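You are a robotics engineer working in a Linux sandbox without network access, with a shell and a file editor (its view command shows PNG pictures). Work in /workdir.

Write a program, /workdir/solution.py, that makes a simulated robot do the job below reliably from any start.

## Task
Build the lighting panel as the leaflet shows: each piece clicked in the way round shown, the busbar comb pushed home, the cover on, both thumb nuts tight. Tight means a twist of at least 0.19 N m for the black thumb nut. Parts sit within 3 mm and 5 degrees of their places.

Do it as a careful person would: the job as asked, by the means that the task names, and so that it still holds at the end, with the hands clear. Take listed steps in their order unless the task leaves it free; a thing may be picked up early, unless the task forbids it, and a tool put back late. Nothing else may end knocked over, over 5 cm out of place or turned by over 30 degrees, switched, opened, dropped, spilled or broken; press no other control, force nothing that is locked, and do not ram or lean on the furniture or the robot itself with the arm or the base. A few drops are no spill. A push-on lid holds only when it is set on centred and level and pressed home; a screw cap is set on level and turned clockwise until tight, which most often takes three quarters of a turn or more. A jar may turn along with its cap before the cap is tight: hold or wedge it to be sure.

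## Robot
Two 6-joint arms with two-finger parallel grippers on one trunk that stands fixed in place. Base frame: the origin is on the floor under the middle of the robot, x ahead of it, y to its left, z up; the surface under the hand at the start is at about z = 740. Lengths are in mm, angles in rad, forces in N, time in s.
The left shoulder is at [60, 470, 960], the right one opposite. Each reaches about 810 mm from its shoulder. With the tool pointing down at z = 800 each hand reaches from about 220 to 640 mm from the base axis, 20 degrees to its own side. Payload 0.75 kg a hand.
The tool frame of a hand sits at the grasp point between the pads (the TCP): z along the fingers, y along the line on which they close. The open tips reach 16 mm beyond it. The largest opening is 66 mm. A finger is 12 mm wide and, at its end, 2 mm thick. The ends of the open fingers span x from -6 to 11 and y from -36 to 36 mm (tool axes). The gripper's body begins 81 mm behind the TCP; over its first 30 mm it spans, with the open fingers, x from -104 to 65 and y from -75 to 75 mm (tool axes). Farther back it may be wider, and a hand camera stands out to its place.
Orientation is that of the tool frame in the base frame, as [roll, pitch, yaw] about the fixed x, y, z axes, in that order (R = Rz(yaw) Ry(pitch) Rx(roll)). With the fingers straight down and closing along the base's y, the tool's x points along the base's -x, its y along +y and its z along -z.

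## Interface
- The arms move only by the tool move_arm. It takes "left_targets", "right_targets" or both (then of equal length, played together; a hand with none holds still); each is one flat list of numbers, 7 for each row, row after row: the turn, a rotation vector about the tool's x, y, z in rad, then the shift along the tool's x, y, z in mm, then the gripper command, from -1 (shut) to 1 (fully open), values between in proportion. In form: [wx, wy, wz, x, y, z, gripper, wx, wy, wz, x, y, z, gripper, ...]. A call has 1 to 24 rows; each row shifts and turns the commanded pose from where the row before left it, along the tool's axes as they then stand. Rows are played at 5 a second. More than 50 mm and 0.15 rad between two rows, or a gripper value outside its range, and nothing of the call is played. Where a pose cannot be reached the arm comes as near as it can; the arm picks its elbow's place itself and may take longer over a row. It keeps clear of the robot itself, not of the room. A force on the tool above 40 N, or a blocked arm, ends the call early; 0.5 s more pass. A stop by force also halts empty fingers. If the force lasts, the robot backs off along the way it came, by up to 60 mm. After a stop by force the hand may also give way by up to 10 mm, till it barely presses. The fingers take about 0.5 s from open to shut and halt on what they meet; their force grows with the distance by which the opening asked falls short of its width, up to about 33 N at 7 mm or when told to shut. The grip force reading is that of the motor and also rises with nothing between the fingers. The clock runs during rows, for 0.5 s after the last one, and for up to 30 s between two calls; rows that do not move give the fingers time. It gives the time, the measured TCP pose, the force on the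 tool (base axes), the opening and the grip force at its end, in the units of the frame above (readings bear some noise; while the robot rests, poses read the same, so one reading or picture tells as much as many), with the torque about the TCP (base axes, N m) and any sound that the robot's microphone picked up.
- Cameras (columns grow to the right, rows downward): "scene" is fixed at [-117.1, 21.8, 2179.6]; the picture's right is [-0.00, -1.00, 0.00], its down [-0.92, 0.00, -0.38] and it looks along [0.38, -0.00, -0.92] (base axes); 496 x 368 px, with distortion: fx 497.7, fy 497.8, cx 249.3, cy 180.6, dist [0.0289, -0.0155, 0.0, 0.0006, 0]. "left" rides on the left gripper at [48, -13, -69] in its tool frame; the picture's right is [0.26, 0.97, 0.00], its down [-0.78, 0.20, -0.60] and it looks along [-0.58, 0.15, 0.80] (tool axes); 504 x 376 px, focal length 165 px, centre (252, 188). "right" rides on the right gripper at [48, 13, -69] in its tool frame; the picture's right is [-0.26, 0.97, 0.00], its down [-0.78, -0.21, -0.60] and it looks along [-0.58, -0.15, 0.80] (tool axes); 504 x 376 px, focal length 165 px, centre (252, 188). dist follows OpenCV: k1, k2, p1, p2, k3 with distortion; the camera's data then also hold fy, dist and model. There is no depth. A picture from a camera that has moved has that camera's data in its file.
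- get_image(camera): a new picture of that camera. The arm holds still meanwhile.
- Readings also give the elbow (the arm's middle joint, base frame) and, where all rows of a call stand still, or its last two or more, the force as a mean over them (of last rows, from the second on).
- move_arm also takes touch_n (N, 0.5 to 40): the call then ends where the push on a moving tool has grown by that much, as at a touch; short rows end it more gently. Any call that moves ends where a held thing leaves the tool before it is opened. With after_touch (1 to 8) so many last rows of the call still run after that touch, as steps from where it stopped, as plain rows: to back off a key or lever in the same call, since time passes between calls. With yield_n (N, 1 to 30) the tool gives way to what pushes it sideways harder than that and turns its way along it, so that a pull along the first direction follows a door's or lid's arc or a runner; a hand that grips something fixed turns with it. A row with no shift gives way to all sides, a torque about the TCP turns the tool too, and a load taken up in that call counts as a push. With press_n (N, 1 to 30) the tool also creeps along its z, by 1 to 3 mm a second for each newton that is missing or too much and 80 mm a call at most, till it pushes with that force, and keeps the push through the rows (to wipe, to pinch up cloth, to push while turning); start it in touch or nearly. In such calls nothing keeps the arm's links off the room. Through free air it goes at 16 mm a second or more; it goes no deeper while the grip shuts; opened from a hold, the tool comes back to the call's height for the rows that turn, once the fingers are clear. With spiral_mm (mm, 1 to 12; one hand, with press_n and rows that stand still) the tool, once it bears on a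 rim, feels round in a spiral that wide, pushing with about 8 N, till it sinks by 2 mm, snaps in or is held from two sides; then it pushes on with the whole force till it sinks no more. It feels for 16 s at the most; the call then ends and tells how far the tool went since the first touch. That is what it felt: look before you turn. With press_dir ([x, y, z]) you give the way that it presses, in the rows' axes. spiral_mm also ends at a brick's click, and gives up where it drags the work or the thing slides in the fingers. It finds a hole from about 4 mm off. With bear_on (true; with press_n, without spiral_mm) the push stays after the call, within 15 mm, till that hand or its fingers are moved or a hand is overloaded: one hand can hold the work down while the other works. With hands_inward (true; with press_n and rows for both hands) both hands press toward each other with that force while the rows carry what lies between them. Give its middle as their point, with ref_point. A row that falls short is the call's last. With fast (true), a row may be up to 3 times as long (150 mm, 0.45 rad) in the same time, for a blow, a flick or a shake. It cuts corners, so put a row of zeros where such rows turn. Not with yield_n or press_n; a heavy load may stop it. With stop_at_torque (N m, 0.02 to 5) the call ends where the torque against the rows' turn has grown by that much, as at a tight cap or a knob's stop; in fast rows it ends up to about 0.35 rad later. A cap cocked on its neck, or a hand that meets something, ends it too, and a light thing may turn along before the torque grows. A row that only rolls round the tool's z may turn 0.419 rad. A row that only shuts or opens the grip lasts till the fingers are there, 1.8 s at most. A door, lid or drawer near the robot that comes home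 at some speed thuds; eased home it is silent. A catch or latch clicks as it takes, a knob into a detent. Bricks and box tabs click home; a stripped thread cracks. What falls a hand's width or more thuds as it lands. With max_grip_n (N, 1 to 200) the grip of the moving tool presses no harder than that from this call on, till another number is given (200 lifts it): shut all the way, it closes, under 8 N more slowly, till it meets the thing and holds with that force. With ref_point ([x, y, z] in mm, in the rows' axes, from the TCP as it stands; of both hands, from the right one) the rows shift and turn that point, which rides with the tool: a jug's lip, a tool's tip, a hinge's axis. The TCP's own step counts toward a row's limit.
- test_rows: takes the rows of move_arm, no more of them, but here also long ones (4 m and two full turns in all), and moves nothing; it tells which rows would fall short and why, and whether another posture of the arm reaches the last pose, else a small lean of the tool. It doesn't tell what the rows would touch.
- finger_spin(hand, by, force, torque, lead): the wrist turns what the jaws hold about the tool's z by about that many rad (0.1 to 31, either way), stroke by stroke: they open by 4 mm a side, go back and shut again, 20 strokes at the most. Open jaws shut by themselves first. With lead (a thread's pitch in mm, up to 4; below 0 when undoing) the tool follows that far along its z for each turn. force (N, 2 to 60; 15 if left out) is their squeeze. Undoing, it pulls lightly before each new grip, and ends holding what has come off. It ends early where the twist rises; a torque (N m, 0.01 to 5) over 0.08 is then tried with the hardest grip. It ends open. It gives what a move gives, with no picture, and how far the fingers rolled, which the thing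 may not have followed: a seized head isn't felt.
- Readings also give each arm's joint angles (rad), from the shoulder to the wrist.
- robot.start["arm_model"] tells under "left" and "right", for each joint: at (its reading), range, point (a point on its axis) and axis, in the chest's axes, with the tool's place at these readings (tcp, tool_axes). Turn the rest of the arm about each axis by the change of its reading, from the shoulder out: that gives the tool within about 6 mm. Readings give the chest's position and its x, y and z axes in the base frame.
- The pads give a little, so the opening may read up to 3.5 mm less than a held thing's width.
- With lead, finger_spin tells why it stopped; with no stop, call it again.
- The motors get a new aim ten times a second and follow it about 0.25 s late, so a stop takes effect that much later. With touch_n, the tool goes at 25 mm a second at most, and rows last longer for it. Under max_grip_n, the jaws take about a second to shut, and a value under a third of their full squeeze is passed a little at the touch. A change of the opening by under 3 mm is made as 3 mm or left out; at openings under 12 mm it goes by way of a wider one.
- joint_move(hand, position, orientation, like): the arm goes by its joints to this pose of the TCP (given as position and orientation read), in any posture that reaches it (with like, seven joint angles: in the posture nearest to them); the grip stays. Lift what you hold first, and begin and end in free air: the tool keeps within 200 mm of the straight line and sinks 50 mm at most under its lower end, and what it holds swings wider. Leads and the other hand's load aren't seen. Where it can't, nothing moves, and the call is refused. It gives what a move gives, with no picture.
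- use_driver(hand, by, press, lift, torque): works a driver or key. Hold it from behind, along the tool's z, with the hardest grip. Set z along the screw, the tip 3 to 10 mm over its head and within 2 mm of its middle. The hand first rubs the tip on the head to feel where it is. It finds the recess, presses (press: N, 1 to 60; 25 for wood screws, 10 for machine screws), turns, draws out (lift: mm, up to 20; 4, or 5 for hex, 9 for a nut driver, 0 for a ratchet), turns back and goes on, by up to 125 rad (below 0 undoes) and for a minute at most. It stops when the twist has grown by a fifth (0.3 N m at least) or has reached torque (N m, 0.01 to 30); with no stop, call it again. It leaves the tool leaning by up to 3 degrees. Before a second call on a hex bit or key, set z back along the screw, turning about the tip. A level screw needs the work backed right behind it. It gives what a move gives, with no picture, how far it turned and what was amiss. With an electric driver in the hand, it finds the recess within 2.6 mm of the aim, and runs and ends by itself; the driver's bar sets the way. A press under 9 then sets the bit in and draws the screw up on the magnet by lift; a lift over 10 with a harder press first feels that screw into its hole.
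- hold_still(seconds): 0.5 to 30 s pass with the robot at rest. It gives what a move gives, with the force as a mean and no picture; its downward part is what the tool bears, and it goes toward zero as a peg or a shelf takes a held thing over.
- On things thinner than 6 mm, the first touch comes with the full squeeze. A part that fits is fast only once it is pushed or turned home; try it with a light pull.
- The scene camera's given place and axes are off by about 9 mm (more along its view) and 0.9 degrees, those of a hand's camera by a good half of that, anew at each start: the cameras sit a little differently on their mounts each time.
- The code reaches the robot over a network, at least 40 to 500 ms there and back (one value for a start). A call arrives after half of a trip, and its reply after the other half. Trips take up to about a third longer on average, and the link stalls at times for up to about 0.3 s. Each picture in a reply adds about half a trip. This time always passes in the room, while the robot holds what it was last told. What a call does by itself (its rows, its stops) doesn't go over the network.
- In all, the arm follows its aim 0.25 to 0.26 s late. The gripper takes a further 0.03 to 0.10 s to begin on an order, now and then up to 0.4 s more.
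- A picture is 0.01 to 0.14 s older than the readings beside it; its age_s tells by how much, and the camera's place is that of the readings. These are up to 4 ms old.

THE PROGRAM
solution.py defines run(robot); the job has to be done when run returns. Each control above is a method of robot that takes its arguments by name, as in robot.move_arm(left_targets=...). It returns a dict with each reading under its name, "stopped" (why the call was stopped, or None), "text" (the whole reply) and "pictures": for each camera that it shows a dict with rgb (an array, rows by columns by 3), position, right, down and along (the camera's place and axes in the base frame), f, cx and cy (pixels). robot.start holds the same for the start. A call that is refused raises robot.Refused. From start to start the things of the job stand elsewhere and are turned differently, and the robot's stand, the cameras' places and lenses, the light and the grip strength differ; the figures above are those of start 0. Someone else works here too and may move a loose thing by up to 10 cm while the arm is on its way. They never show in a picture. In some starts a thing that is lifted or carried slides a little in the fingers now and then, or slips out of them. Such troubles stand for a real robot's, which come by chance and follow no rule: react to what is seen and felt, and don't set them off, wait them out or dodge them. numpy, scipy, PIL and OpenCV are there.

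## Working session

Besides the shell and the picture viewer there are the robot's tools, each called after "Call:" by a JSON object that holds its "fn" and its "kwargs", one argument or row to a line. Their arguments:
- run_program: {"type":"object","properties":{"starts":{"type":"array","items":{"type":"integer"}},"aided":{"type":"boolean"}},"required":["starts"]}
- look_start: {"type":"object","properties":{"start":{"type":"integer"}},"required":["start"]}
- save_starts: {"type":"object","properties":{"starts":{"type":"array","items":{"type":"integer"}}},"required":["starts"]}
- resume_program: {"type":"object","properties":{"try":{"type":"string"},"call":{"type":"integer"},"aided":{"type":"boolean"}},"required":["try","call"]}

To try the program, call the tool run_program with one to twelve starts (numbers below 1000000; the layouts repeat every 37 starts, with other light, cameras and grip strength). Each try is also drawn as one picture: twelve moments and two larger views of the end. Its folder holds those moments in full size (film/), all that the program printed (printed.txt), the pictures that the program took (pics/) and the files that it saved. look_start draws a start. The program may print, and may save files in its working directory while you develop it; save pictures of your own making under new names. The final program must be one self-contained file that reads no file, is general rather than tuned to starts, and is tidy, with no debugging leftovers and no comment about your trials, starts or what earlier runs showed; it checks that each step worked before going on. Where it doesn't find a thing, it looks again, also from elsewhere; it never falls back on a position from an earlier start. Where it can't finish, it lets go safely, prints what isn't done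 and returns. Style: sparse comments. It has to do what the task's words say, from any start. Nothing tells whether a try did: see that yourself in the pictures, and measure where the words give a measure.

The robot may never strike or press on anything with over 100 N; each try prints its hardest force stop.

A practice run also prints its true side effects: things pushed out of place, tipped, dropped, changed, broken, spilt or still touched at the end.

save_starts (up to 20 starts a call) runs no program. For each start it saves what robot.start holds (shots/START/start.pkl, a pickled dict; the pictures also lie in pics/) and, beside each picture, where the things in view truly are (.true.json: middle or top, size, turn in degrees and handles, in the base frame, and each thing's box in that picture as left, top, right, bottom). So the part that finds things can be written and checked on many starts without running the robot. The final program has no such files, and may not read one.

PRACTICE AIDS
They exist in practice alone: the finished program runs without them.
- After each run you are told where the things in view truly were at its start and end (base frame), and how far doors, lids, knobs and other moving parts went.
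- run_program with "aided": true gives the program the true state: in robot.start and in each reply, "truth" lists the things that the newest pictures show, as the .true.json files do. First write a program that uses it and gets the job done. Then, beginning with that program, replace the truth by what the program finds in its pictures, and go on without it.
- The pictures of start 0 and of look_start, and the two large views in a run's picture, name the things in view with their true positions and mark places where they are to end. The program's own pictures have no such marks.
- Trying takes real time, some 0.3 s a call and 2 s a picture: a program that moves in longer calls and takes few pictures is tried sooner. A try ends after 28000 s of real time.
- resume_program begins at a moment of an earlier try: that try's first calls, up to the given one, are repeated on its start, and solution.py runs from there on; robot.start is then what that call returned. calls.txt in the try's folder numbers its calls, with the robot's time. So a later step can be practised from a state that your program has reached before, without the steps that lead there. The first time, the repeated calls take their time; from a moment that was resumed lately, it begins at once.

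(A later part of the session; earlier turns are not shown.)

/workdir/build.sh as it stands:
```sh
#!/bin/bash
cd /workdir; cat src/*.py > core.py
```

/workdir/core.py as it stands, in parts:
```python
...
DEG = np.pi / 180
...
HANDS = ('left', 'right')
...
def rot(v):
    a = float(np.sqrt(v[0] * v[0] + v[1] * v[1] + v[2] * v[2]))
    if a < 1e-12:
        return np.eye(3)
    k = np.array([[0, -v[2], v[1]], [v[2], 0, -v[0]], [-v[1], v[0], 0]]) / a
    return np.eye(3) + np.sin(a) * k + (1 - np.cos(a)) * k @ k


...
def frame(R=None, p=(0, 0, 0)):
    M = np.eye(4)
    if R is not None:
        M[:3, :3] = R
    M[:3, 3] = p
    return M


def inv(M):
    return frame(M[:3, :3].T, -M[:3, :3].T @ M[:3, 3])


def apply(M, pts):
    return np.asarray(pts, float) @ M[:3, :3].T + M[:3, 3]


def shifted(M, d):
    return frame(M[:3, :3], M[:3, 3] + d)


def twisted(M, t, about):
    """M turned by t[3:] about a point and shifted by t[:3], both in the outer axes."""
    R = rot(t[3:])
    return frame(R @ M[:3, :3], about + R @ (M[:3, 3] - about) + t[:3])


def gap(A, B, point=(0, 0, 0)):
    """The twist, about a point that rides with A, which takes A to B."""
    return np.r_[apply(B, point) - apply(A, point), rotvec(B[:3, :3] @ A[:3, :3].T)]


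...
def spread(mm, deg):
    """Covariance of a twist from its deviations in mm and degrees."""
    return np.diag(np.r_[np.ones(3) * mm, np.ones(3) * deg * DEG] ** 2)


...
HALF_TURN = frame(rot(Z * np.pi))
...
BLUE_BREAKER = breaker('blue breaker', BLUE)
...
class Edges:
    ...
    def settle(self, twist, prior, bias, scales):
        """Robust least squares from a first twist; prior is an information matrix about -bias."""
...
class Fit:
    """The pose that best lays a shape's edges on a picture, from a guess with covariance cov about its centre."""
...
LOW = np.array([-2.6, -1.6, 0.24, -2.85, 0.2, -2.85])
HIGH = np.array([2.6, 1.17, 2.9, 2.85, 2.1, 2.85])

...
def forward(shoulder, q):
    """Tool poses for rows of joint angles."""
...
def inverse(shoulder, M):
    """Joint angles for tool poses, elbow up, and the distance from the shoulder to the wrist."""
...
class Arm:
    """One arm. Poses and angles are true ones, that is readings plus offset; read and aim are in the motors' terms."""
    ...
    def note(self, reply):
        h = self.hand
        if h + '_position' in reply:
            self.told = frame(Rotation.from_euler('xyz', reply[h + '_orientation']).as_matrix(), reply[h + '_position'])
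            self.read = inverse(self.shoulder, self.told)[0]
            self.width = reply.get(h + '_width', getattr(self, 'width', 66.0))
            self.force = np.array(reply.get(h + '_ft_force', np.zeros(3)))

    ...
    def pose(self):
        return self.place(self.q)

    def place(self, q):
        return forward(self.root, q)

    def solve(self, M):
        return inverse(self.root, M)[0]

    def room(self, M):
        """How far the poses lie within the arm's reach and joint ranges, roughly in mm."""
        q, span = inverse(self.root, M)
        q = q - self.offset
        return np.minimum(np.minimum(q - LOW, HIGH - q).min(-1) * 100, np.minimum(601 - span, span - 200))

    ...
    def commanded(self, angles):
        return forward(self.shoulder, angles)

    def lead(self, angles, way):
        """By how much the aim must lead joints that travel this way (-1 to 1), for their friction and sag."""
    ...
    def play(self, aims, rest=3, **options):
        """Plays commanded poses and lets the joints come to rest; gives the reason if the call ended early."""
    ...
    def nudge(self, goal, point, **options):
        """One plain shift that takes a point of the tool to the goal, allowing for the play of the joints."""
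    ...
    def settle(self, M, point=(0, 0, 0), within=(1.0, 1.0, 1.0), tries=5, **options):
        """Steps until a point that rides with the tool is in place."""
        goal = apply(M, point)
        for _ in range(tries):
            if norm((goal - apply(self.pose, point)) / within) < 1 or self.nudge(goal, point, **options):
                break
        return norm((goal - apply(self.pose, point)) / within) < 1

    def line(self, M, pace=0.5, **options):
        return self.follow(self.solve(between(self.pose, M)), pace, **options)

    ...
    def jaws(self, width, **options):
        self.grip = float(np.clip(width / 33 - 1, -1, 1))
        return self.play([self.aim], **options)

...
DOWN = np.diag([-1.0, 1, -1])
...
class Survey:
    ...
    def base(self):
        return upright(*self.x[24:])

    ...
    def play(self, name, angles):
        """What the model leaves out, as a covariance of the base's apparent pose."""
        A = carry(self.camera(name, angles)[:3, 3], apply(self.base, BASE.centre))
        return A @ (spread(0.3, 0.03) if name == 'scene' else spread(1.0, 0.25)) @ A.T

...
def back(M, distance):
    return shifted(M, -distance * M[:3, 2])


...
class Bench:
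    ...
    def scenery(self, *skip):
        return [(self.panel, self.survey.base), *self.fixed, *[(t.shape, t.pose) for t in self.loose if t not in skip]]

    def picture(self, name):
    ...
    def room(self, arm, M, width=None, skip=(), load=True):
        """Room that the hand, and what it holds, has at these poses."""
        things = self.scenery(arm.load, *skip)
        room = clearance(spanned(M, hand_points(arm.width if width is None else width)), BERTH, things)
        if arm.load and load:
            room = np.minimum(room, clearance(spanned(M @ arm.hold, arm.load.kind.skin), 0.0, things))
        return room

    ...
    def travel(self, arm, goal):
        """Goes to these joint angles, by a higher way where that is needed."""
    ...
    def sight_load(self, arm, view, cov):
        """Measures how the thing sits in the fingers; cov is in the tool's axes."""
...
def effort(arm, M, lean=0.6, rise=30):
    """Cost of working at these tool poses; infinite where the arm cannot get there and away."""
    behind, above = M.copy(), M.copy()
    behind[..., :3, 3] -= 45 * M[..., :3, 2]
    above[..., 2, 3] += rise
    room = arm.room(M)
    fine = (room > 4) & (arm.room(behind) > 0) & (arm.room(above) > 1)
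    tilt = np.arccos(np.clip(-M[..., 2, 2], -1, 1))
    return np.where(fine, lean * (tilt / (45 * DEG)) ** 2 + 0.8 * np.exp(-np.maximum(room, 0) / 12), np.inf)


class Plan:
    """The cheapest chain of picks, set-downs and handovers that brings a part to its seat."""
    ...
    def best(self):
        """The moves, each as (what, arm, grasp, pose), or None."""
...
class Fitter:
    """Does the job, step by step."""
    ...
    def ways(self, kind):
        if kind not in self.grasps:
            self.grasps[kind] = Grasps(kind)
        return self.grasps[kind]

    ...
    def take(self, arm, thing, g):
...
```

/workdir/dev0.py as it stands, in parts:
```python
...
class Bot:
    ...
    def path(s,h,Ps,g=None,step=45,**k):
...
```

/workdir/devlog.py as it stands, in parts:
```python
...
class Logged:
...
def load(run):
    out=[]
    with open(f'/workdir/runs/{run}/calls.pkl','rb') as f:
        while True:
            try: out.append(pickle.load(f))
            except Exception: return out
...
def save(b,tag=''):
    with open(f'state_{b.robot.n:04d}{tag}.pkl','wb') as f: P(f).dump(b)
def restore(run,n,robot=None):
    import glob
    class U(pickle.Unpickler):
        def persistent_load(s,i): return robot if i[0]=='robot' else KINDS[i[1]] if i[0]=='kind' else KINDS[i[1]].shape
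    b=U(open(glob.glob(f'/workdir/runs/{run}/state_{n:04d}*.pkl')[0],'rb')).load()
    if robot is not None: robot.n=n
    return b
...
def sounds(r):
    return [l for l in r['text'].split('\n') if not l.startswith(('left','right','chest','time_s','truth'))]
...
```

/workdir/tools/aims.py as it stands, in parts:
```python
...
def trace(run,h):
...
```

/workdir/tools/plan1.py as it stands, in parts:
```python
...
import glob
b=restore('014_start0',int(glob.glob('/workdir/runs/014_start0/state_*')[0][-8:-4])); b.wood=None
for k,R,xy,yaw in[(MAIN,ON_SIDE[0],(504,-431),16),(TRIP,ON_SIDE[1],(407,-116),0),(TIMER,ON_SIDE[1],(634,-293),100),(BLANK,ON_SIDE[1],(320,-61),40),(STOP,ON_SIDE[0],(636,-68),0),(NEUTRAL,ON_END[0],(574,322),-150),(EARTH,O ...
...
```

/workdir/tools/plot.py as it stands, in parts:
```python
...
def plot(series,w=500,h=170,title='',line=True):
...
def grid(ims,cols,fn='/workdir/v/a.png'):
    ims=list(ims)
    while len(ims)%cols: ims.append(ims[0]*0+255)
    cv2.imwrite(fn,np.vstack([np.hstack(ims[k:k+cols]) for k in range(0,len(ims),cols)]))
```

Call:
{"fn": "resume_program", "kwargs": {
  "try": "016_start0",
  "call": 63,
  "aided": true
}}

```text
start 0: the program ran to its end; ended at 137 s after 17 calls; force stops 1, the hardest at 40 N; side effects: lb blue1 is still touched; picture: runs/017_start0/film.png
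truly, at the start (base frame, mm): busbar comb middle [332.0, 77.0, 748.0], turned 89.0 degrees; white panel cover middle [408.0, 410.0, 766.0], turned -91.0 degrees; blue neutral bar middle [574.0, 322.0, 748.0], turned -150.0 degrees; green earth bar middle [698.0, 419.0, 748.0], turned -154.0 degrees; red main switch middle [504.0, -431.0, 758.0], turned 16.0 degrees; black earth leakage trip middle [407.0, -116.0, 758.0], turned -13.0 degrees; green breaker middle [367.0, -265.0, 778.0], turned -91.0 degrees; green breaker middle [597.0, -148.0, 778.0], turned -80.0 degrees; yellow breaker middle [398.0, -327.0, 778.0], turned -68.0 degrees; blue breaker middle [334.0, -210.0, 778.0], turned -81.0 degrees; blue breaker middle [521.0, -268.0, 778.0], turned -107.0 degrees; grey time switch middle [634.0, -293.0, 758.0], turned -170.0 degrees; white blanking piece middle [320.0, -61.0, 749.0], turned -166.0 degrees; black end stop middle [636.0, -68.0, 745.0], turned -52.0 degrees; black thumb nut middle [766.0, -360.0, 748.0], turned 75.0 degrees; black thumb nut middle [555.0, -335.0, 748.0], turned 175.0 degrees
truly, at the end (base frame, mm): busbar comb middle [332.0, 77.0, 748.0], turned 89.0 degrees; white panel cover middle [408.0, 410.0, 766.0], turned -91.0 degrees; blue neutral bar middle [574.0, 322.0, 748.0], turned -150.0 degrees; green earth bar middle [698.0, 419.0, 748.0], turned -154.0 degrees; red main switch middle [504.0, -431.0, 758.0], turned 16.0 degrees; black earth leakage trip middle [407.0, -116.0, 758.0], turned -13.0 degrees; green breaker middle [367.0, -265.0, 778.0], turned -91.0 degrees; green breaker middle [597.0, -148.0, 778.0], turned -80.0 degrees; yellow breaker middle [398.0, -327.0, 778.0], turned -68.0 degrees; blue breaker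 middle [482.0, 44.0, 786.0], turned -90.0 degrees; blue breaker middle [521.0, -268.0, 778.0], turned -107.0 degrees; grey time switch middle [634.0, -293.0, 758.0], turned -170.0 degrees; white blanking piece middle [320.0, -61.0, 749.0], turned -166.0 degrees; black end stop middle [636.0, -68.0, 745.0], turned -52.0 degrees; black thumb nut middle [766.0, -360.0, 748.0], turned 75.0 degrees; black thumb nut middle [555.0, -335.0, 748.0], turned 175.0 degrees
 [ 1.63 -0.7  -1.33] [-1.25 -3.87  0.37] [-7.7 -5.9 -1.6] []
[([475.0, 31.0, 784.0], -90.0, 2)]
0 [ 2.59 -0.61 -1.53] [-1.13 -3.58  0.56] [4.3 5.8 1.7] []
1 [ 3.06 -0.99 -1.34] [-0.9  -3.3   0.59] [10.9 14.6  0.1] []
2 [ 2.5  -0.84 -1.37] [-0.55 -2.39  0.35] [17.  21.2 -2.7] []
3 [ 2.31 -0.64 -1.18] [-0.26 -1.88  0.13] [21.5 28.  -5.7] []
4 [ 1.78 -0.41 -1.38] [-0.03 -1.43  0.15] [-3.9 -4.6 -2.5] ['stops so far: 1, the hardest at 40 N', 'stopped in row 3 (right hand): the force on the tool passed its limit at 40 N (the readings are from after the stop); the commanded pose is now the measured one']
[([475.0, 30.0, 784.0], -90.0, 0)]
 [ 2.81 -0.95 -1.92] [-1.22 -3.34  0.72] [-19.6 -24.2   6.4] ['stops so far: 1, the hardest at 40 N']
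0 [ 3.18 -1.24 -1.71] [-1.23 -3.57  0.72] [-16.5 -20.6   0.1] ['stops so far: 1, the hardest at 40 N']
1 [ 3.52 -1.34 -1.51] [-1.25 -3.86  0.72] [-13.7 -16.4  -5.2] ['stops so far: 1, the hardest at 40 N']
2 [ 3.85 -1.54 -1.6 ] [-1.26 -4.15  0.71] [ -9.3 -11.4 -13.3] ['stops so far: 1, the hardest at 40 N']
3 [-6.23 -0.75 19.76] [-0.83 -2.53  0.19] [-3.9 -3.3 -2.5] ['heard: pop', 'stops so far: 1, the hardest at 40 N']
[([475.0, 39.0, 805.0], -90.0, 2)]
 [-10.94   2.65   4.12] [-0.09 -1.35 -0.21] [6.2 5.7 3.5] ['stops so far: 1, the hardest at 40 N']
[([482.0, 44.0, 786.0], -90.0, 7)]
```

```bash
cd /workdir && cat > tools/stiff.py <<'E'
import sys; sys.path.insert(0,'/workdir'); sys.path.insert(0,'/workdir/tools')
from core import *; from devlog import *; from plot import *; from aims import trace
def jac(sh,q):
    M=forward(sh,q); return np.array([gap(M,forward(sh,q+d*1e-5))*1e5 for d in np.eye(6)]).T
R=[]
for run in('013_start0','013_start1','013_start2'):
  for h in HANDS:
    sh,out=trace(run,h); rows=[]
    for i,n,aim,told,k,r in out:
        if n=='J' or not n.endswith('0e+00') or not n.startswith('4'): continue
        a,q=inverse(sh,aim)[0],inverse(sh,told)[0]; J=jac(sh,q)
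        tau=-J.T@np.r_[np.array(r[h+'_ft_force'])/1000,r[h+'_torque']]
        arm=Arm.__new__(Arm); arm.learnt=np.zeros((2,6))
        rows.append(np.r_[(a-q-arm.lead(q,np.zeros(6)))/DEG,tau,q])
    rows=np.array(rows); R.append(rows)
    print(run,h,'Nm/deg',np.array([ (rows[:,j]*np.sign(rows[:,6+j])).mean()**-1*np.abs(rows[:,6+j]).mean() for j in range(6)]),'|tau|',np.abs(rows[:,6:12]).mean(0),np.abs(rows[:,6:12]).std(0))
grid([plot([(r[:,j],r[:,6+j]) for r in R],title=f'j{j} lag vs tau',line=False,w=420,h=250) for j in range(6)],3)
E
python3 tools/stiff.py
```

```text
013_start0 left Nm/deg [22.77  2.8   3.92 37.76  2.64  0.18] |tau| [0.24 0.59 0.99 0.1  0.54 0.05] [0.18 0.46 0.5  0.08 0.45 0.03]
013_start0 right Nm/deg [ 2.99  2.46  3.68 -9.15 10.69  0.18] |tau| [0.33 0.59 1.02 0.14 0.63 0.04] [0.3  0.48 0.57 0.11 0.55 0.02]
013_start1 left Nm/deg [ 3.68 11.29  4.06  3.34 -9.4   0.17] |tau| [0.24 0.53 0.99 0.11 0.66 0.05] [0.2  0.35 0.68 0.09 0.6  0.02]
013_start1 right Nm/deg [25.78  3.    3.03  2.9  17.57  0.27] |tau| [0.27 0.58 1.15 0.15 0.77 0.05] [0.18 0.45 0.61 0.09 0.6  0.03]
013_start2 left Nm/deg [ 2.88  1.27  2.85  0.9  23.83  0.29] |tau| [0.25 0.53 0.81 0.1  0.47 0.05] [0.19 0.33 0.47 0.07 0.43 0.03]
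013_start2 right Nm/deg [  2.85  13.78   3.16   2.18 -15.4    0.21] |tau| [0.29 0.46 1.01 0.13 0.7  0.05] [0.29 0.34 0.62 0.08 0.51 0.03]
```

View /workdir/v/a.png

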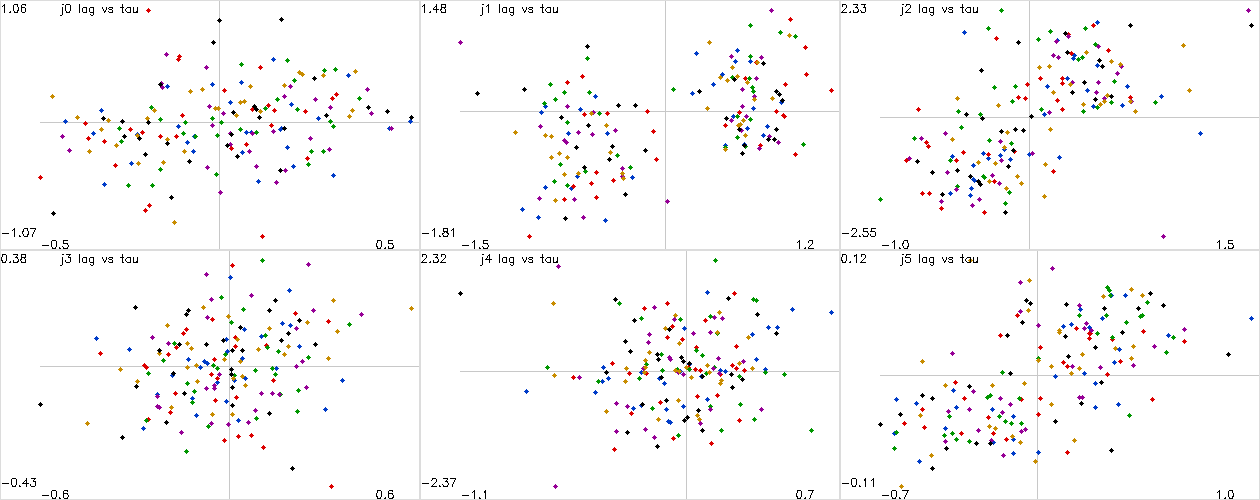

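```bash
cd /workdir && cat > tools/stiff2.py <<'E'
import sys; sys.path.insert(0,'/workdir'); sys.path.insert(0,'/workdir/tools')
from core import *; from devlog import *
def jac(sh,q):
    M=forward(sh,q); return np.array([gap(M,forward(sh,q+d*1e-5))*1e5 for d in np.eye(6)]).T
K=np.array([43,265,227,10.4,37.1,10.4]); h='right'
for run,prev,n in(('016_start0','015_start0',45),('017_start0','016_start0',63)):
    arm=restore(prev,n).arms[h]; aim=arm.aim; arm.learnt*=0
    for nm,k,r in load(run)[1:]:
        if nm!='move_arm': continue
        for w in np.reshape(k[h+'_targets'],(-1,7)): aim=aim@frame(rot(w[:3]),w[3:6])
        arm.note(r)
        if r['stopped']: break
        a,q=inverse(arm.shoulder,aim)[0],arm.read; J=jac(arm.shoulder,q); J[:3]/=1000
        lag=a-q-arm.lead(q,np.zeros(6)); w=-np.linalg.solve(J.T,K*lag)
        print('lag',lag/DEG,'model',w,'read',np.r_[r[h+'_ft_force'],r[h+'_torque']])
E
python3 tools/stiff2.py
```

```text
lag [-0.23  0.05  0.09  0.14 -0.12 -0.19] model [ 4.56  5.17  1.   -1.12  0.9   0.3 ] read [ 3.8   4.8  -1.2  -0.06  0.02 -0.01]
lag [-0.22  0.22  0.22  0.16 -0.41 -0.25] model [ 8.22  8.85  2.93 -2.08  1.71  0.59] read [-2.3  -3.5  -0.3  -0.03 -0.01  0.01]
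lag [-0.18  0.16  0.57  0.08 -0.32 -0.31] model [33.84 35.26  4.77 -7.1   6.48  2.38] read [ 2.9   3.5   1.3  -0.06  0.11 -0.02]
lag [-0.17  0.34  0.19 -0.05 -0.14 -0.32] model [ 0.24  0.63  2.81 -0.38  0.12 -0.02] read [ 0.3   0.9   1.8  -0.02  0.01 -0.05]
lag [-0.17  0.39  0.56 -0.01 -0.55 -0.44] model [24.74 25.82  5.81 -5.5   4.88  1.77] read [ 2.1   2.6   2.4  -0.13  0.13  0.01]
lag [-0.16  0.54  0.71 -0.07 -0.75 -0.48] model [29.26 30.37  7.52 -6.55  5.82  2.13] read [ 2.7   1.5   6.3  -0.25  0.28  0.  ]
lag [-0.16  0.61  1.04 -0.03 -1.14 -0.6 ] model [ 50.78  52.48  10.36 -11.07  10.01   3.71] read [ 1.4  -0.1   7.7  -0.32  0.29  0.04]
lag [-0.16  0.68  1.35 -0.08 -1.42 -0.67] model [ 69.95  72.16  12.86 -15.05  13.72   5.14] read [ 0.2   0.4   8.1  -0.32  0.25  0.  ]
lag [-0.16  1.43  0.17 -0.28 -0.52 -0.48] model [-37.24 -38.16   8.47   6.3   -6.67  -2.68] read [-2.7  -3.5   9.3  -0.21  0.21 -0.04]
lag [-0.17  1.53  0.45 -0.24 -0.88 -0.59] model [-22.   -22.52  10.91   3.04  -3.67  -1.54] read [-6.3  -7.6  10.2  -0.22  0.27 -0.03]
lag [-0.16  1.75  0.44 -0.3  -1.   -0.61] model [-29.92 -30.75  12.12   4.43  -5.08  -2.1 ] read [-6.6  -4.8  10.6  -0.3   0.32 -0.05]
lag [-0.19  1.69  0.86 -0.33 -1.25 -0.62] model [-1.58 -1.57 14.3  -1.27  0.31  0.  ] read [-1.9  -2.2  14.5  -0.13  0.17 -0.12]
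lag [-0.18  2.15  0.4  -0.37 -1.12 -0.58] model [-44.65 -46.02  14.18   7.07  -7.75  -3.15] read [-0.5  -2.3  15.1  -0.31  0.29 -0.07]
lag [-0.15  2.39  0.34 -0.44 -1.23 -0.58] model [-55.   -56.75  15.36   8.93  -9.61  -3.9 ] read [-0.9  -3.1  17.4  -0.27  0.32 -0.1 ]
lag [-0.31  0.71 -0.24  0.01  0.28 -0.02] model [-42.24 -43.12   1.67   8.07  -8.03  -3.04] read [-7.7  -5.9  -1.6   0.29 -0.43 -0.1 ]
lag [-0.44 -0.02  1.1  -0.08 -0.06 -0.04] model [ 61.01  63.74   5.05 -12.28  11.43   4.37] read [ 4.3   5.8   1.7   0.28 -0.36  0.04]
lag [-0.69 -0.35  1.73 -0.05  0.07 -0.25] model [ 93.88  98.18   5.12 -18.65  17.48   6.67] read [10.9  14.6   0.1  -0.16  0.06  0.09]
lag [-0.85 -0.01  0.81 -0.51  1.58 -0.16] model [28.21 31.23  0.61 -5.09  4.57  1.77] read [17.   21.2  -2.7  -0.03  0.37  0.19]
lag [-1.09 -0.22  1.11 -0.61  2.15 -0.45] model [40.51 44.62 -0.58 -7.22  6.57  2.51] read [21.5  28.   -5.7  -0.04  0.4   0.13]
```

```bash
cd /workdir
python3 - <<'E'
s=open('/workdir/src/50_arm.py').read()
s=s.replace('''HIGH = np''','''STIFFNESS = np.array([43, 265, 227, 10.4, 37.1, 10.4]) * 1000
HIGH = np''')
s=s.replace('''    def line(self''','''    def bear(self, M, point, forces, **options):
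        """Winds the soft joints up so that a point of the tool, held at M, pushes with these forces in turn."""
        q = self.solve(M)
        J = (self.place(q + np.eye(6) * 1e-5) - M) @ np.r_[point, 1] * 1e5
        q = q - self.offset
        torques = np.asarray(forces) @ J[:, :3].T
        way = np.clip(torques / STIFFNESS / (0.1 * DEG), -1, 1)
        self.learnt[:], self.known[:] = 0, False
        return self.play(self.commanded([q + self.lead(q, w) + t / STIFFNESS for w, t in zip(way, torques)]), **options)

    def line(self''')
open('/workdir/src/50_arm.py','w').write(s)
s=open('/workdir/src/80_plan.py').read()
s=s.replace("+ 0.8 * np.exp(-np.maximum(room, 0) / 12), np.inf)","+ (0.6 + 2 * lean * lean) * np.exp(-np.maximum(room, 0) / 14), np.inf)")
open('/workdir/src/80_plan.py','w').write(s)
E
./build.sh
cat > solution.py <<'E'
import sys; sys.path.insert(0,'/workdir')
from core import *
from devlog import *
def run(robot):
    robot=Logged(robot); F=Fitter.__new__(Fitter); F.grasps={}; b=F.bench=restore('014_start0',27,robot); b.wood=None; S=b.survey
    arm=b.arms['right']; th=[t for t in b.loose if t.kind is BLUE_BREAKER and t.pose[0,3]<400][0]
    p=Plan(b,th,F.ways(th.kind),S.base@frame(p=(45,0,5.1))); m=p.best(); print([x[0] for x in m])
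    F.take(arm,th,m[0][2])
    def rep(s=''): t=gap(np.eye(4),inv(seat)@arm.pose@arm.hold); print(s,t[:3],t[3:]/DEG,arm.force,[x for x in sounds(robot.last) if 'heard' in x or 'stopped' in x])
    def look(cov=spread(1,1)):
        v=b.picture('right'); f=b.sight_load(arm,v,cov); g=Fit(v,b.panel,S.base,spread(2,.4),b.scenery()[1:]); return g.pose@frame(p=(45,0,5.1))
    seat=S.base@frame(p=(45,0,5.1))
    for dx,dy in((0,0),(2.5,0),(7,0),(0,1),(0,-1),(0,2),(0,-2),(0,3)):
        print('---',dx,dy)
        at=lambda z: seat@frame(p=(dx,dy,z))@inv(arm.hold)
        b.travel(arm,arm.solve(at(16))); seat=look(spread(1.5,2)); foot=arm.hold[:3,3]
        arm.line(at(10)); arm.settle(at(7.5),foot,(.4,.4,1),4); rep('above')
        arm.nudge(apply(at(0),foot),foot); rep('down')
        if (inv(seat)@arm.pose@arm.hold)[2,3]>3: arm.bear(arm.pose,foot,[-Z*4,-Z*8]); rep('8N')
        b.heard=''
        if (inv(seat)@arm.pose@arm.hold)[2,3]<3:
            M=arm.pose
            for f in (9,12,15,19,24):
                arm.bear(M,foot,[-Z*(f-2),-Z*f])
                if 'snap' in b.heard: break
            rep(f'{f}N')
            arm.bear(arm.pose,foot,[Z*0]); seat=look(spread(1.5,2)); rep('seen')
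        if 'snap' in b.heard:
            M=arm.pose
            for f in (10,15,20,25):
                arm.bear(M,foot,[Z*f])
                if 'pop' in b.heard: break
            print('pop',f)
        arm.line(shifted(arm.pose,Z*14))
E
```

```text
(no output)
```

Call:
{"fn": "resume_program", "kwargs": {
  "try": "014_start0",
  "call": 27,
  "aided": true
}}

```text
start 0: the program ran to its end; ended at 265 s after 137 calls; force stops 0; side effects: lb blue1 is still touched; picture: runs/018_start0/film.png
truly, at the start (base frame, mm): busbar comb middle [332.0, 77.0, 748.0], turned 89.0 degrees; white panel cover middle [408.0, 410.0, 766.0], turned -91.0 degrees; blue neutral bar middle [574.0, 322.0, 748.0], turned -150.0 degrees; green earth bar middle [698.0, 419.0, 748.0], turned -154.0 degrees; red main switch middle [504.0, -431.0, 758.0], turned 16.0 degrees; black earth leakage trip middle [407.0, -116.0, 758.0], turned -13.0 degrees; green breaker middle [367.0, -265.0, 778.0], turned -91.0 degrees; green breaker middle [597.0, -148.0, 778.0], turned -80.0 degrees; yellow breaker middle [398.0, -327.0, 778.0], turned -68.0 degrees; blue breaker middle [334.0, -210.0, 778.0], turned -81.0 degrees; blue breaker middle [521.0, -268.0, 778.0], turned -107.0 degrees; grey time switch middle [634.0, -293.0, 758.0], turned -170.0 degrees; white blanking piece middle [320.0, -61.0, 749.0], turned -166.0 degrees; black end stop middle [636.0, -68.0, 745.0], turned -52.0 degrees; black thumb nut middle [766.0, -360.0, 748.0], turned 75.0 degrees; black thumb nut middle [555.0, -335.0, 748.0], turned 175.0 degrees
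truly, at the end (base frame, mm): busbar comb middle [332.0, 77.0, 748.0], turned 89.0 degrees; white panel cover middle [408.0, 410.0, 766.0], turned -91.0 degrees; blue neutral bar middle [574.0, 322.0, 748.0], turned -150.0 degrees; green earth bar middle [698.0, 419.0, 748.0], turned -154.0 degrees; red main switch middle [504.0, -431.0, 758.0], turned 16.0 degrees; black earth leakage trip middle [407.0, -116.0, 758.0], turned -13.0 degrees; green breaker middle [367.0, -265.0, 778.0], turned -91.0 degrees; green breaker middle [597.0, -148.0, 778.0], turned -80.0 degrees; yellow breaker middle [398.0, -327.0, 778.0], turned -68.0 degrees; blue breaker middle [466.0, 28.0, 772.0], turned 64.0 degrees; blue breaker middle [521.0, -268.0, 778.0], turned -107.0 degrees; grey time switch middle [634.0, -293.0, 758.0], turned -170.0 degrees; white blanking piece middle [320.0, -61.0, 749.0], turned -166.0 degrees; black end stop middle [636.0, -68.0, 745.0], turned -52.0 degrees; black thumb nut middle [766.0, -360.0, 748.0], turned 75.0 degrees; black thumb nut middle [555.0, -335.0, 748.0], turned 175.0 degrees
['take', 'fit']
  look 0.46 [-7.67  1.68 -0.09] [-0.    0.12  0.35]
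  width 44.2 45.0
  held 0.5 [-0.18 -0.68 -0.36] [-0.44  0.14 -0.28]
--- 0 0
above [ 0.54 -0.97  6.5 ] [ 0.18 -0.26  0.26] [-4.  -3.9 -1.3] []
down [-0.69 -0.97 -0.72] [0.65 0.49 0.23] [4.3 4.1 0.9] []
24N [ 8.19  3.33 -2.46] [ 4.59 -3.79  2.87] [ 6.5 11.4 29. ] []
seen [10.16  1.67 -0.77] [ 3.24 -4.71  2.15] [-1.2 -0.4 -1.2] []
--- 2.5 0
above [3.16 0.26 7.12] [ 0.22 -0.07  0.04] [ 0.9  0.5 -2.1] []
down [ 3.43  0.83 -1.35] [ 0.8   0.33 -0.32] [ 4.7  4.2 -0.5] []
24N [22.8   5.02 -6.14] [ 3.75 -5.02  2.92] [ 0.5  1.3 30.3] []
seen [23.31  4.42 -5.08] [ 3.59 -5.69  3.29] [ 1.4  1.7 -0.6] []
--- 7 0
above [ 7.15 -1.25  4.77] [-0.13 -0.27 -0.02] [-6.5 -5.5  0.7] []
down [6.83 1.37 1.18] [-0.04 -0.28 -0.02] [-5.8 -6.5  0.1] []
24N [ 49.02   3.53 -39.32] [ 1.42 -9.14  3.37] [ 3.6  1.7 13.6] []
seen [ 52.29   4.05 -37.77] [ 1.73 -9.04  3.22] [ 4.3  2.7 -1.5] []
--- 0 1
above [-0.12  0.82  7.44] [-0.42 -0.47  0.3 ] [-7.6 -6.8  0. ] []
down [-0.    0.56 -0.43] [-0.68 -0.68  0.51] [-5.5 -5.4  1.2] []
24N [ 29.54  -2.57 -35.55] [ 0.57 -8.53  3.57] [-1.4  0.8 14.2] []
seen [ 29.51  -2.54 -35.32] [ 0.58 -8.6   2.5 ] [ 2.2  1.3 -0.4] []
--- 0 -1
above [ 0.07 -1.17  7.29] [ 0.06 -0.25 -0.09] [-3.8 -4.8  0.2] []
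down [ 0.11 -1.06 -1.78] [-0.19 -0.41  0.18] [-6.4 -5.6 -0.1] []
24N [ 28.68  -6.42 -36.02] [ 0.86 -7.93  3.13] [ 0.2  2.9 13.9] []
seen [ 29.06  -5.81 -35.47] [ 1.38 -8.01  2.84] [-1.2 -0.7 -0.8] []
--- 0 2
above [2.28 1.31 4.33] [-0.04 -0.38  0.02] [ 8.7  7.8 -3. ] []
down [ 0.5   1.94 -1.26] [ 0.64  0.19 -0.23] [ 4.5  4.3 -0.6] []
24N [ 28.8   -3.51 -36.39] [ 1.43 -7.32  2.59] [ 2.9  5.7 14. ] []
seen [ 28.31  -3.48 -35.95] [ 1.17 -7.39  2.5 ] [5.3 5.1 0.2] []
--- 0 -2
above [ 0.3  -1.85  7.39] [ 0.12 -0.14  0.11] [-0.2 -0.8  0. ] []
down [-0.09 -1.61  0.13] [ 0.65  0.34 -0.05] [1.1 1.  0.1] []
24N [ 28.03  -7.48 -35.74] [ 1.41 -7.06  2.56] [ 4.4  7.3 12.4] []
seen [ 28.45  -7.46 -35.22] [ 2.07 -7.02  2.41] [ 2.3  2.4 -1.7] []
--- 0 3
above [-0.46  2.04  8.09] [0.17 0.01 0.41] [-5.9 -5.3 -1.1] []
down [-1.15  3.52  0.76] [0.93 0.72 0.49] [0.2 1.1 1.2] []
24N [ 27.98  -1.09 -35.36] [ 1.87 -6.9   3.23] [ 4.8  6.6 11.5] []
seen [ 28.15  -0.8  -34.93] [ 2.28 -6.82  2.5 ] [4.1 4.3 0.7] []
```

```bash
cd /workdir && cat $(ls -d runs/* | tail -1)/printed.txt | cut -c1-200 | head -24
```

```text
['take', 'fit']
  look 0.46 [-7.67  1.68 -0.09] [-0.    0.12  0.35]
  width 44.2 45.0
  held 0.5 [-0.18 -0.68 -0.36] [-0.44  0.14 -0.28]
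--- 0 0
above [ 0.54 -0.97  6.5 ] [ 0.18 -0.26  0.26] [-4.  -3.9 -1.3] []
down [-0.69 -0.97 -0.72] [0.65 0.49 0.23] [4.3 4.1 0.9] []
24N [ 8.19  3.33 -2.46] [ 4.59 -3.79  2.87] [ 6.5 11.4 29. ] []
seen [10.16  1.67 -0.77] [ 3.24 -4.71  2.15] [-1.2 -0.4 -1.2] []
--- 2.5 0
above [3.16 0.26 7.12] [ 0.22 -0.07  0.04] [ 0.9  0.5 -2.1] []
down [ 3.43  0.83 -1.35] [ 0.8   0.33 -0.32] [ 4.7  4.2 -0.5] []
24N [22.8   5.02 -6.14] [ 3.75 -5.02  2.92] [ 0.5  1.3 30.3] []
seen [23.31  4.42 -5.08] [ 3.59 -5.69  3.29] [ 1.4  1.7 -0.6] []
--- 7 0
above [ 7.15 -1.25  4.77] [-0.13 -0.27 -0.02] [-6.5 -5.5  0.7] []
down [6.83 1.37 1.18] [-0.04 -0.28 -0.02] [-5.8 -6.5  0.1] []
24N [ 49.02   3.53 -39.32] [ 1.42 -9.14  3.37] [ 3.6  1.7 13.6] []
seen [ 52.29   4.05 -37.77] [ 1.73 -9.04  3.22] [ 4.3  2.7 -1.5] []
--- 0 1
above [-0.12  0.82  7.44] [-0.42 -0.47  0.3 ] [-7.6 -6.8  0. ] []
down [-0.    0.56 -0.43] [-0.68 -0.68  0.51] [-5.5 -5.4  1.2] []
24N [ 29.54  -2.57 -35.55] [ 0.57 -8.53  3.57] [-1.4  0.8 14.2] []
seen [ 29.51  -2.54 -35.32] [ 0.58 -8.6   2.5 ] [ 2.2  1.3 -0.4] []
```

```bash
cd /workdir && cat > tools/stiff2.py <<'E'
import sys; sys.path.insert(0,'/workdir'); sys.path.insert(0,'/workdir/tools')
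from core import *; from devlog import *; from plot import *
def jac(sh,q):
    M=forward(sh,q); return np.array([gap(M,forward(sh,q+d*1e-5))*1e5 for d in np.eye(6)]).T
h='right'; R=[]
for run,prev,n in(('016_start0','015_start0',45),('017_start0','016_start0',63),('018_start0','014_start0',27)):
    arm=restore(prev,n).arms[h]; aim=arm.aim; arm.learnt*=0; rows=[]
    for nm,k,r in load(run)[1:]:
        if nm!='move_arm': continue
        for w in np.reshape(k[h+'_targets'],(-1,7)): aim=aim@frame(rot(w[:3]),w[3:6])
        arm.note(r)
        if r['stopped']: break
        a,q=inverse(arm.shoulder,aim)[0],arm.read; J=jac(arm.shoulder,q); J[:3]/=1000
        lag=a-q-arm.lead(q,np.zeros(6)); tau=-J.T@np.r_[r[h+'_ft_force'],r[h+'_torque']]
        rows.append(np.r_[lag/DEG,tau])
        if run[:3]=='018' and arm.force[2]>7 and len(rows)<32: print('lag',lag/DEG,'tau',tau,arm.force,r[h+'_torque'],sounds(r))
    R.append(np.array(rows))
A=np.vstack(R); print([round(float(np.polyfit(A[:,j],A[:,6+j],1)[0]/DEG)) for j in range(6)])
grid([plot([(r[:,j],r[:,6+j]) for r in R],title=f'j{j} lag vs tau',line=False,w=420,h=250) for j in range(6)],3)
E
python3 tools/stiff2.py
```

```text
lag [-0.56  2.09  1.37 -1.62  0.81 -0.14] tau [-0.85  8.51  5.93 -1.52  1.79 -0.14] [ 2.7  5.5 11.6] [0.42, 0.13, -0.07] []
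lag [-0.7   2.9   0.96 -2.17  1.52  0.13] tau [-0.98  9.93  6.74 -1.68  2.05 -0.23] [ 2.2  5.6 13.7] [0.48, 0.01, -0.23] []
lag [-0.88  3.32  1.41 -2.31  1.57 -0.31] tau [-2.15 11.58  6.54 -2.16  1.13 -0.46] [-3.   2.6 17.8] [0.5, 0.17, -0.4] []
lag [-1.11  3.79  2.28 -2.38  1.35 -0.89] tau [-1.97 14.07  7.9  -2.34  1.4  -0.49] [-3.   2.2 21.7] [0.56, 0.18, -0.42] []
lag [-1.17  4.41  2.97 -3.08  1.53 -1.01] tau [-1.08 20.32 13.67 -3.06  3.92 -0.69] [ 6.5 11.4 29. ] [0.41, 0.63, -0.43] []
[63, 191, 192, 48, 66, 15]
```

View /workdir/v/a.png

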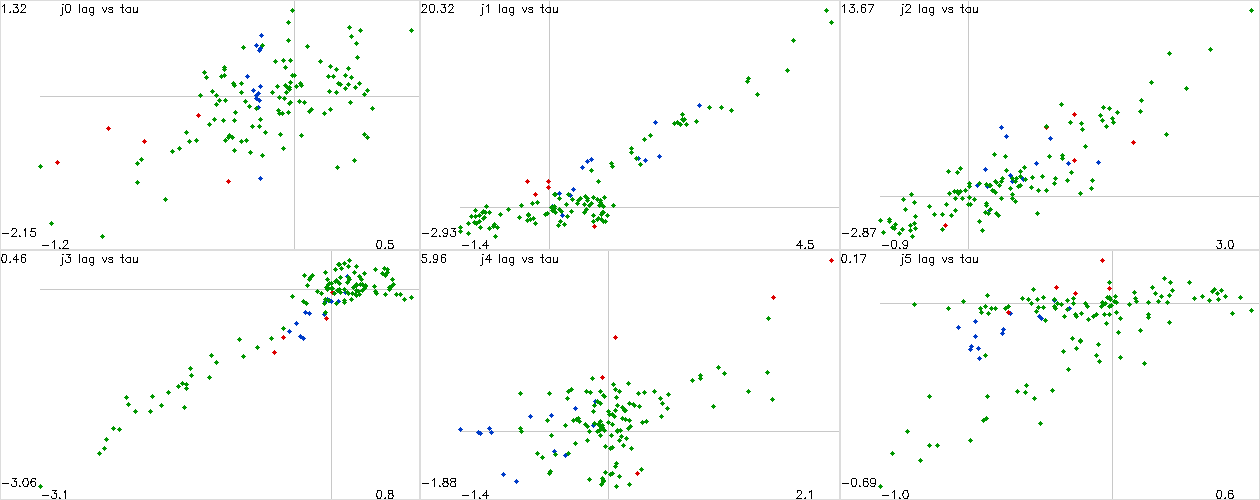

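```bash
cd /workdir && cat > solution.py <<'E'
import sys; sys.path.insert(0,'/workdir')
from core import *
from devlog import *
def jac(sh,q):
    M=forward(sh,q); return np.array([gap(M,forward(sh,q+d*1e-5))*1e5 for d in np.eye(6)]).T
def run(robot):
    robot=Logged(robot); b=restore('014_start0',27,robot); b.wood=None; S=b.survey; out=[]
    arm=b.arms['left']; h='left'
    M=S.base@frame(rot(Z*np.pi/2)@rot(Z*np.pi)@DOWN,(-112.5,0,42)); M2=M@HALF_TURN
    M=min((M,M2),key=lambda M:abs(arm.solve(M)[5]))
    M=S.base@frame(rot(Z*np.pi/2)@DOWN,(0,0,0)); M=S.base@frame(DOWN,(-70,-96.5,22)); M=min((M,M@HALF_TURN),key=lambda M:abs(arm.solve(M)[5]))
    print(arm.room(M)); arm.jaws(16)
    b.travel(arm,arm.solve(back(M,40))); arm.line(back(M,20)); arm.settle(M); arm.jaws(0); print(arm.width)
    q0=arm.pose; a0=arm.aim; rng=np.random.default_rng(0)
    for k in range(60):
        d=np.clip(rng.normal(size=3),-1.5,1.5)*[5,9,5]; r=rng.normal(size=3)*0.015
        why=arm.play([twisted(a0,np.r_[d-[0,0,3],r],a0[:3,3])])
        if why: print(why); break
        a,q=inverse(arm.shoulder,arm.aim)[0],arm.read; J=jac(arm.shoulder,q); J[:3]/=1000
        out.append(np.r_[a-q-arm.lead(q,np.zeros(6))+arm.learnt.mean(0),-J.T@np.r_[arm.force,robot.last[h+'_torque']],arm.force])
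    pickle.dump(np.array(out),open('/workdir/v/k.pkl','wb'))
E
```

```text
(no output)
```

Call:
{"fn": "resume_program", "kwargs": {
  "try": "014_start0",
  "call": 27,
  "aided": true
}}

```text
start 0: the program ran to its end; ended at 165 s after 67 calls; force stops 0; side effects: none; picture: runs/019_start0/film.png
truly, at the start (base frame, mm): busbar comb middle [332.0, 77.0, 748.0], turned 89.0 degrees; white panel cover middle [408.0, 410.0, 766.0], turned -91.0 degrees; blue neutral bar middle [574.0, 322.0, 748.0], turned -150.0 degrees; green earth bar middle [698.0, 419.0, 748.0], turned -154.0 degrees; red main switch middle [504.0, -431.0, 758.0], turned 16.0 degrees; black earth leakage trip middle [407.0, -116.0, 758.0], turned -13.0 degrees; green breaker middle [367.0, -265.0, 778.0], turned -91.0 degrees; green breaker middle [597.0, -148.0, 778.0], turned -80.0 degrees; yellow breaker middle [398.0, -327.0, 778.0], turned -68.0 degrees; blue breaker middle [334.0, -210.0, 778.0], turned -81.0 degrees; blue breaker middle [521.0, -268.0, 778.0], turned -107.0 degrees; grey time switch middle [634.0, -293.0, 758.0], turned -170.0 degrees; white blanking piece middle [320.0, -61.0, 749.0], turned -166.0 degrees; black end stop middle [636.0, -68.0, 745.0], turned -52.0 degrees; black thumb nut middle [766.0, -360.0, 748.0], turned 75.0 degrees; black thumb nut middle [555.0, -335.0, 748.0], turned 175.0 degrees
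truly, at the end (base frame, mm): busbar comb middle [332.0, 77.0, 748.0], turned 89.0 degrees; white panel cover middle [408.0, 410.0, 766.0], turned -91.0 degrees; blue neutral bar middle [574.0, 322.0, 748.0], turned -150.0 degrees; green earth bar middle [698.0, 419.0, 748.0], turned -154.0 degrees; red main switch middle [504.0, -431.0, 758.0], turned 16.0 degrees; black earth leakage trip middle [407.0, -116.0, 758.0], turned -13.0 degrees; green breaker middle [367.0, -265.0, 778.0], turned -91.0 degrees; green breaker middle [597.0, -148.0, 778.0], turned -80.0 degrees; yellow breaker middle [398.0, -327.0, 778.0], turned -68.0 degrees; blue breaker middle [334.0, -210.0, 778.0], turned -81.0 degrees; blue breaker middle [521.0, -268.0, 778.0], turned -107.0 degrees; grey time switch middle [634.0, -293.0, 758.0], turned -170.0 degrees; white blanking piece middle [320.0, -61.0, 749.0], turned -166.0 degrees; black end stop middle [636.0, -68.0, 745.0], turned -52.0 degrees; black thumb nut middle [766.0, -360.0, 748.0], turned 75.0 degrees; black thumb nut middle [555.0, -335.0, 748.0], turned 175.0 degrees
53.52035034411973
3.0
```

```bash
cd /workdir && python3 - <<'E'
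import sys; sys.path.insert(0,'/workdir/tools')
from plot import *; import pickle
A=pickle.load(open('v/k.pkl','rb')); print(len(A),np.abs(A[:,12:]).max(0))
print([(round(np.polyfit(A[:,j],A[:,6+j],1)[0]),round(1/np.polyfit(A[:,6+j],A[:,j],1)[0])) for j in range(6)])
grid([plot([(A[:,j]*57.3,A[:,6+j])],title=f'j{j} lag vs tau',line=False,w=380,h=200) for j in range(6)],3)
E
```

```text
60 [15.  16.1 23.9]
[(69, 78), (154, 462), (204, 224), (35, 59), (83, 154), (15, 25)]
```

View /workdir/v/a.png

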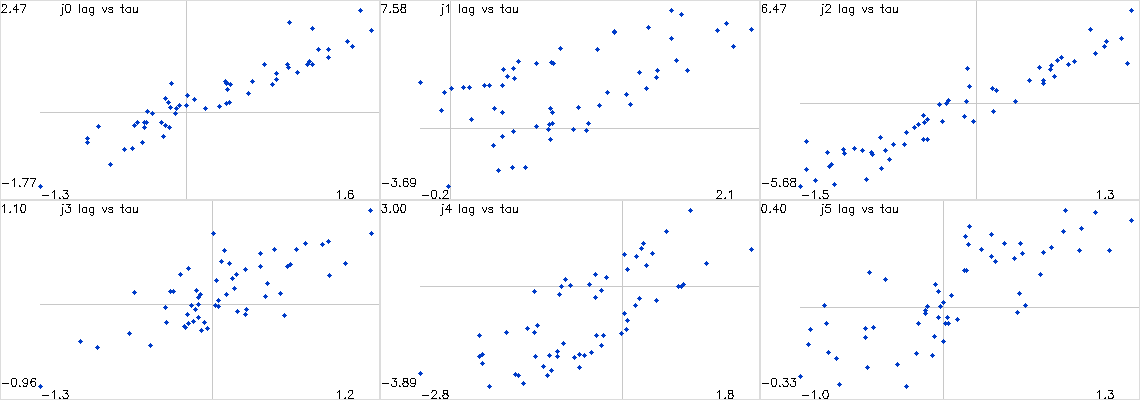

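```bash
cd /workdir && sed -i 's/\[43, 265, 227, 10.4, 37.1, 10.4\]/[73, 260, 225, 54, 65, 22]/' src/50_arm.py && ./build.sh && cp runs/018_start0/solution.py . && python3 - <<'E'
s=open('/workdir/solution.py').read()
s=s.replace("        arm.line(shifted(arm.pose,Z*14))","        arm.line(shifted(arm.pose,Z*14))\n        if arm.width<40: break")
s=s.replace("F.take(arm,th,m[0][2])","F.take(arm,th,m[0][2]); save(b); print(robot.n)")
open('/workdir/solution.py','w').write(s)
E
```

```text
(no output)
```

Call:
{"fn": "resume_program", "kwargs": {
  "try": "014_start0",
  "call": 27,
  "aided": true
}}

```text
start 0: the program ran to its end; ended at 241 s after 120 calls; force stops 0; side effects: lb blue1 is still touched; picture: runs/020_start0/film.png
truly, at the start (base frame, mm): busbar comb middle [332.0, 77.0, 748.0], turned 89.0 degrees; white panel cover middle [408.0, 410.0, 766.0], turned -91.0 degrees; blue neutral bar middle [574.0, 322.0, 748.0], turned -150.0 degrees; green earth bar middle [698.0, 419.0, 748.0], turned -154.0 degrees; red main switch middle [504.0, -431.0, 758.0], turned 16.0 degrees; black earth leakage trip middle [407.0, -116.0, 758.0], turned -13.0 degrees; green breaker middle [367.0, -265.0, 778.0], turned -91.0 degrees; green breaker middle [597.0, -148.0, 778.0], turned -80.0 degrees; yellow breaker middle [398.0, -327.0, 778.0], turned -68.0 degrees; blue breaker middle [334.0, -210.0, 778.0], turned -81.0 degrees; blue breaker middle [521.0, -268.0, 778.0], turned -107.0 degrees; grey time switch middle [634.0, -293.0, 758.0], turned -170.0 degrees; white blanking piece middle [320.0, -61.0, 749.0], turned -166.0 degrees; black end stop middle [636.0, -68.0, 745.0], turned -52.0 degrees; black thumb nut middle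 [766.0, -360.0, 748.0], turned 75.0 degrees; black thumb nut middle [555.0, -335.0, 748.0], turned 175.0 degrees
truly, at the end (base frame, mm): busbar comb middle [332.0, 77.0, 748.0], turned 89.0 degrees; white panel cover middle [408.0, 410.0, 766.0], turned -91.0 degrees; blue neutral bar middle [574.0, 322.0, 748.0], turned -150.0 degrees; green earth bar middle [698.0, 419.0, 748.0], turned -154.0 degrees; red main switch middle [504.0, -431.0, 758.0], turned 16.0 degrees; black earth leakage trip middle [407.0, -116.0, 758.0], turned -13.0 degrees; green breaker middle [367.0, -265.0, 778.0], turned -91.0 degrees; green breaker middle [597.0, -148.0, 778.0], turned -80.0 degrees; yellow breaker middle [398.0, -327.0, 778.0], turned -68.0 degrees; blue breaker middle [478.0, 30.0, 799.0], turned -90.0 degrees; blue breaker middle [521.0, -268.0, 778.0], turned -107.0 degrees; grey time switch middle [634.0, -293.0, 758.0], turned -170.0 degrees; white blanking piece middle [320.0, -61.0, 749.0], turned -166.0 degrees; black end stop middle [636.0, -68.0, 745.0], turned -52.0 degrees; black thumb nut middle [766.0, -360.0, 748.0], turned 75.0 degrees; black thumb nut middle [555.0, -335.0, 748.0], turned 175.0 degrees
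['take', 'fit']
  look 0.46 [-7.67  1.68 -0.09] [-0.    0.12  0.35]
  width 44.2 45.0
  held 0.51 [-0.18 -0.67 -0.36] [-0.44  0.14 -0.27]
39
--- 0 0
above [ 1.34 -1.11  6.  ] [-0.07 -0.38 -0.01] [-2.8 -3.1 -1.7] []
down [-1.95  1.97  4.18] [ 0.73  0.68 -0.29] [6.4 4.3 3. ] []
8N [-1.79  1.99  3.99] [ 0.73  0.8  -0.4 ] [ 0.6  0.3 11. ] []
--- 2.5 0
above [ 1.99 -0.47  7.71] [-0.58 -0.75  0.52] [-6.9 -4.7  0.3] []
down [0.06 2.8  4.62] [ 0.05 -0.09 -0.24] [1.3 0.7 4.1] []
8N [-0.18  2.91  4.44] [-0.04  0.03 -0.41] [ 5.2  4.7 10.4] []
--- 7 0
above [7.03 1.32 7.86] [-0.4  -0.38 -0.26] [ 4.   4.2 -2.1] []
down [ 7.41 -0.21 -0.1 ] [-0.25 -0.14 -0.34] [2.8 3.3 0.2] []
24N [ 8.53 -0.1  -2.01] [-0.26 -0.25 -0.46] [ 1.1  1.9 21.8] []
seen [ 8.76 -0.95 -1.68] [-0.88 -0.45 -0.26] [-4.2 -3.9  0.2] []
--- 0 1
above [-0.44  0.88  7.89] [-0.23 -0.41  0.49] [-7.6 -7.2  0.2] []
down [-2.01  1.39  3.15] [0.15 0.21 0.35] [0.3 1.8 2.4] []
8N [-0.54 -0.11 -0.84] [-0.01  0.06  0.49] [5.3 6.  9.8] []
19N [-0.35  0.23 -1.94] [0.13 0.05 0.69] [ 3.   2.9 17.3] ['heard: snap']
seen [-0.05 -0.86 -1.6 ] [-0.72 -0.16  0.75] [4.4 3.3 1.8] []
pop 25
--- 0 -1
above [-0.17 -1.14  7.75] [-0.26 -0.73  0.08] [-6.3 -6.3 -0.5] []
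down [-0.68 -0.87  0.88] [ 0.15 -0.33 -0.04] [0.8 0.4 0.1] []
15N [ 0.46 -0.15 -2.22] [ 0.15 -0.39 -0.27] [ 5.8  4.7 13.5] ['heard: snap']
seen [ 0.33 -0.53 -1.62] [-0.47 -0.57 -0.01] [-0.3  0.3 -0.4] []
pop 25
--- 0 2
above [0.19 2.14 7.68] [-0.43 -0.78  0.  ] [ 3.2  2.2 -1.1] []
down [-2.14  4.36  4.43] [ 0.19  0.01 -0.47] [1.7 0.  5.7] []
8N [-1.72  4.09  4.23] [-0.06 -0.1  -0.49] [-0.7 -0.7  8. ] []
--- 0 -2
above [ 1.51 -0.94  6.21] [-0.53 -0.77 -0.17] [-6.6 -6.9 -0.4] []
down [-0.68  0.14  2.83] [ 0.07 -0.27 -0.42] [1.1 0.7 0.1] []
15N [ 0.42 -0.25 -1.67] [ 0.06 -0.38 -0.59] [ 8.  8. 13.] ['heard: snap']
seen [-0.04 -0.78 -1.5 ] [-0.59 -0.18 -0.58] [ 7.2  7.1 -1.3] []
pop 15
--- 0 3
above [0.21 3.16 7.49] [ 0.04 -0.44 -0.31] [-5.9 -5.9 -0.2] []
down [-1.39  4.47  4.28] [ 0.4   0.3  -0.58] [4.5 2.3 5. ] []
8N [-1.35  4.58  4.18] [ 0.41  0.36 -0.69] [ 5.6  5.8 10.2] []
```

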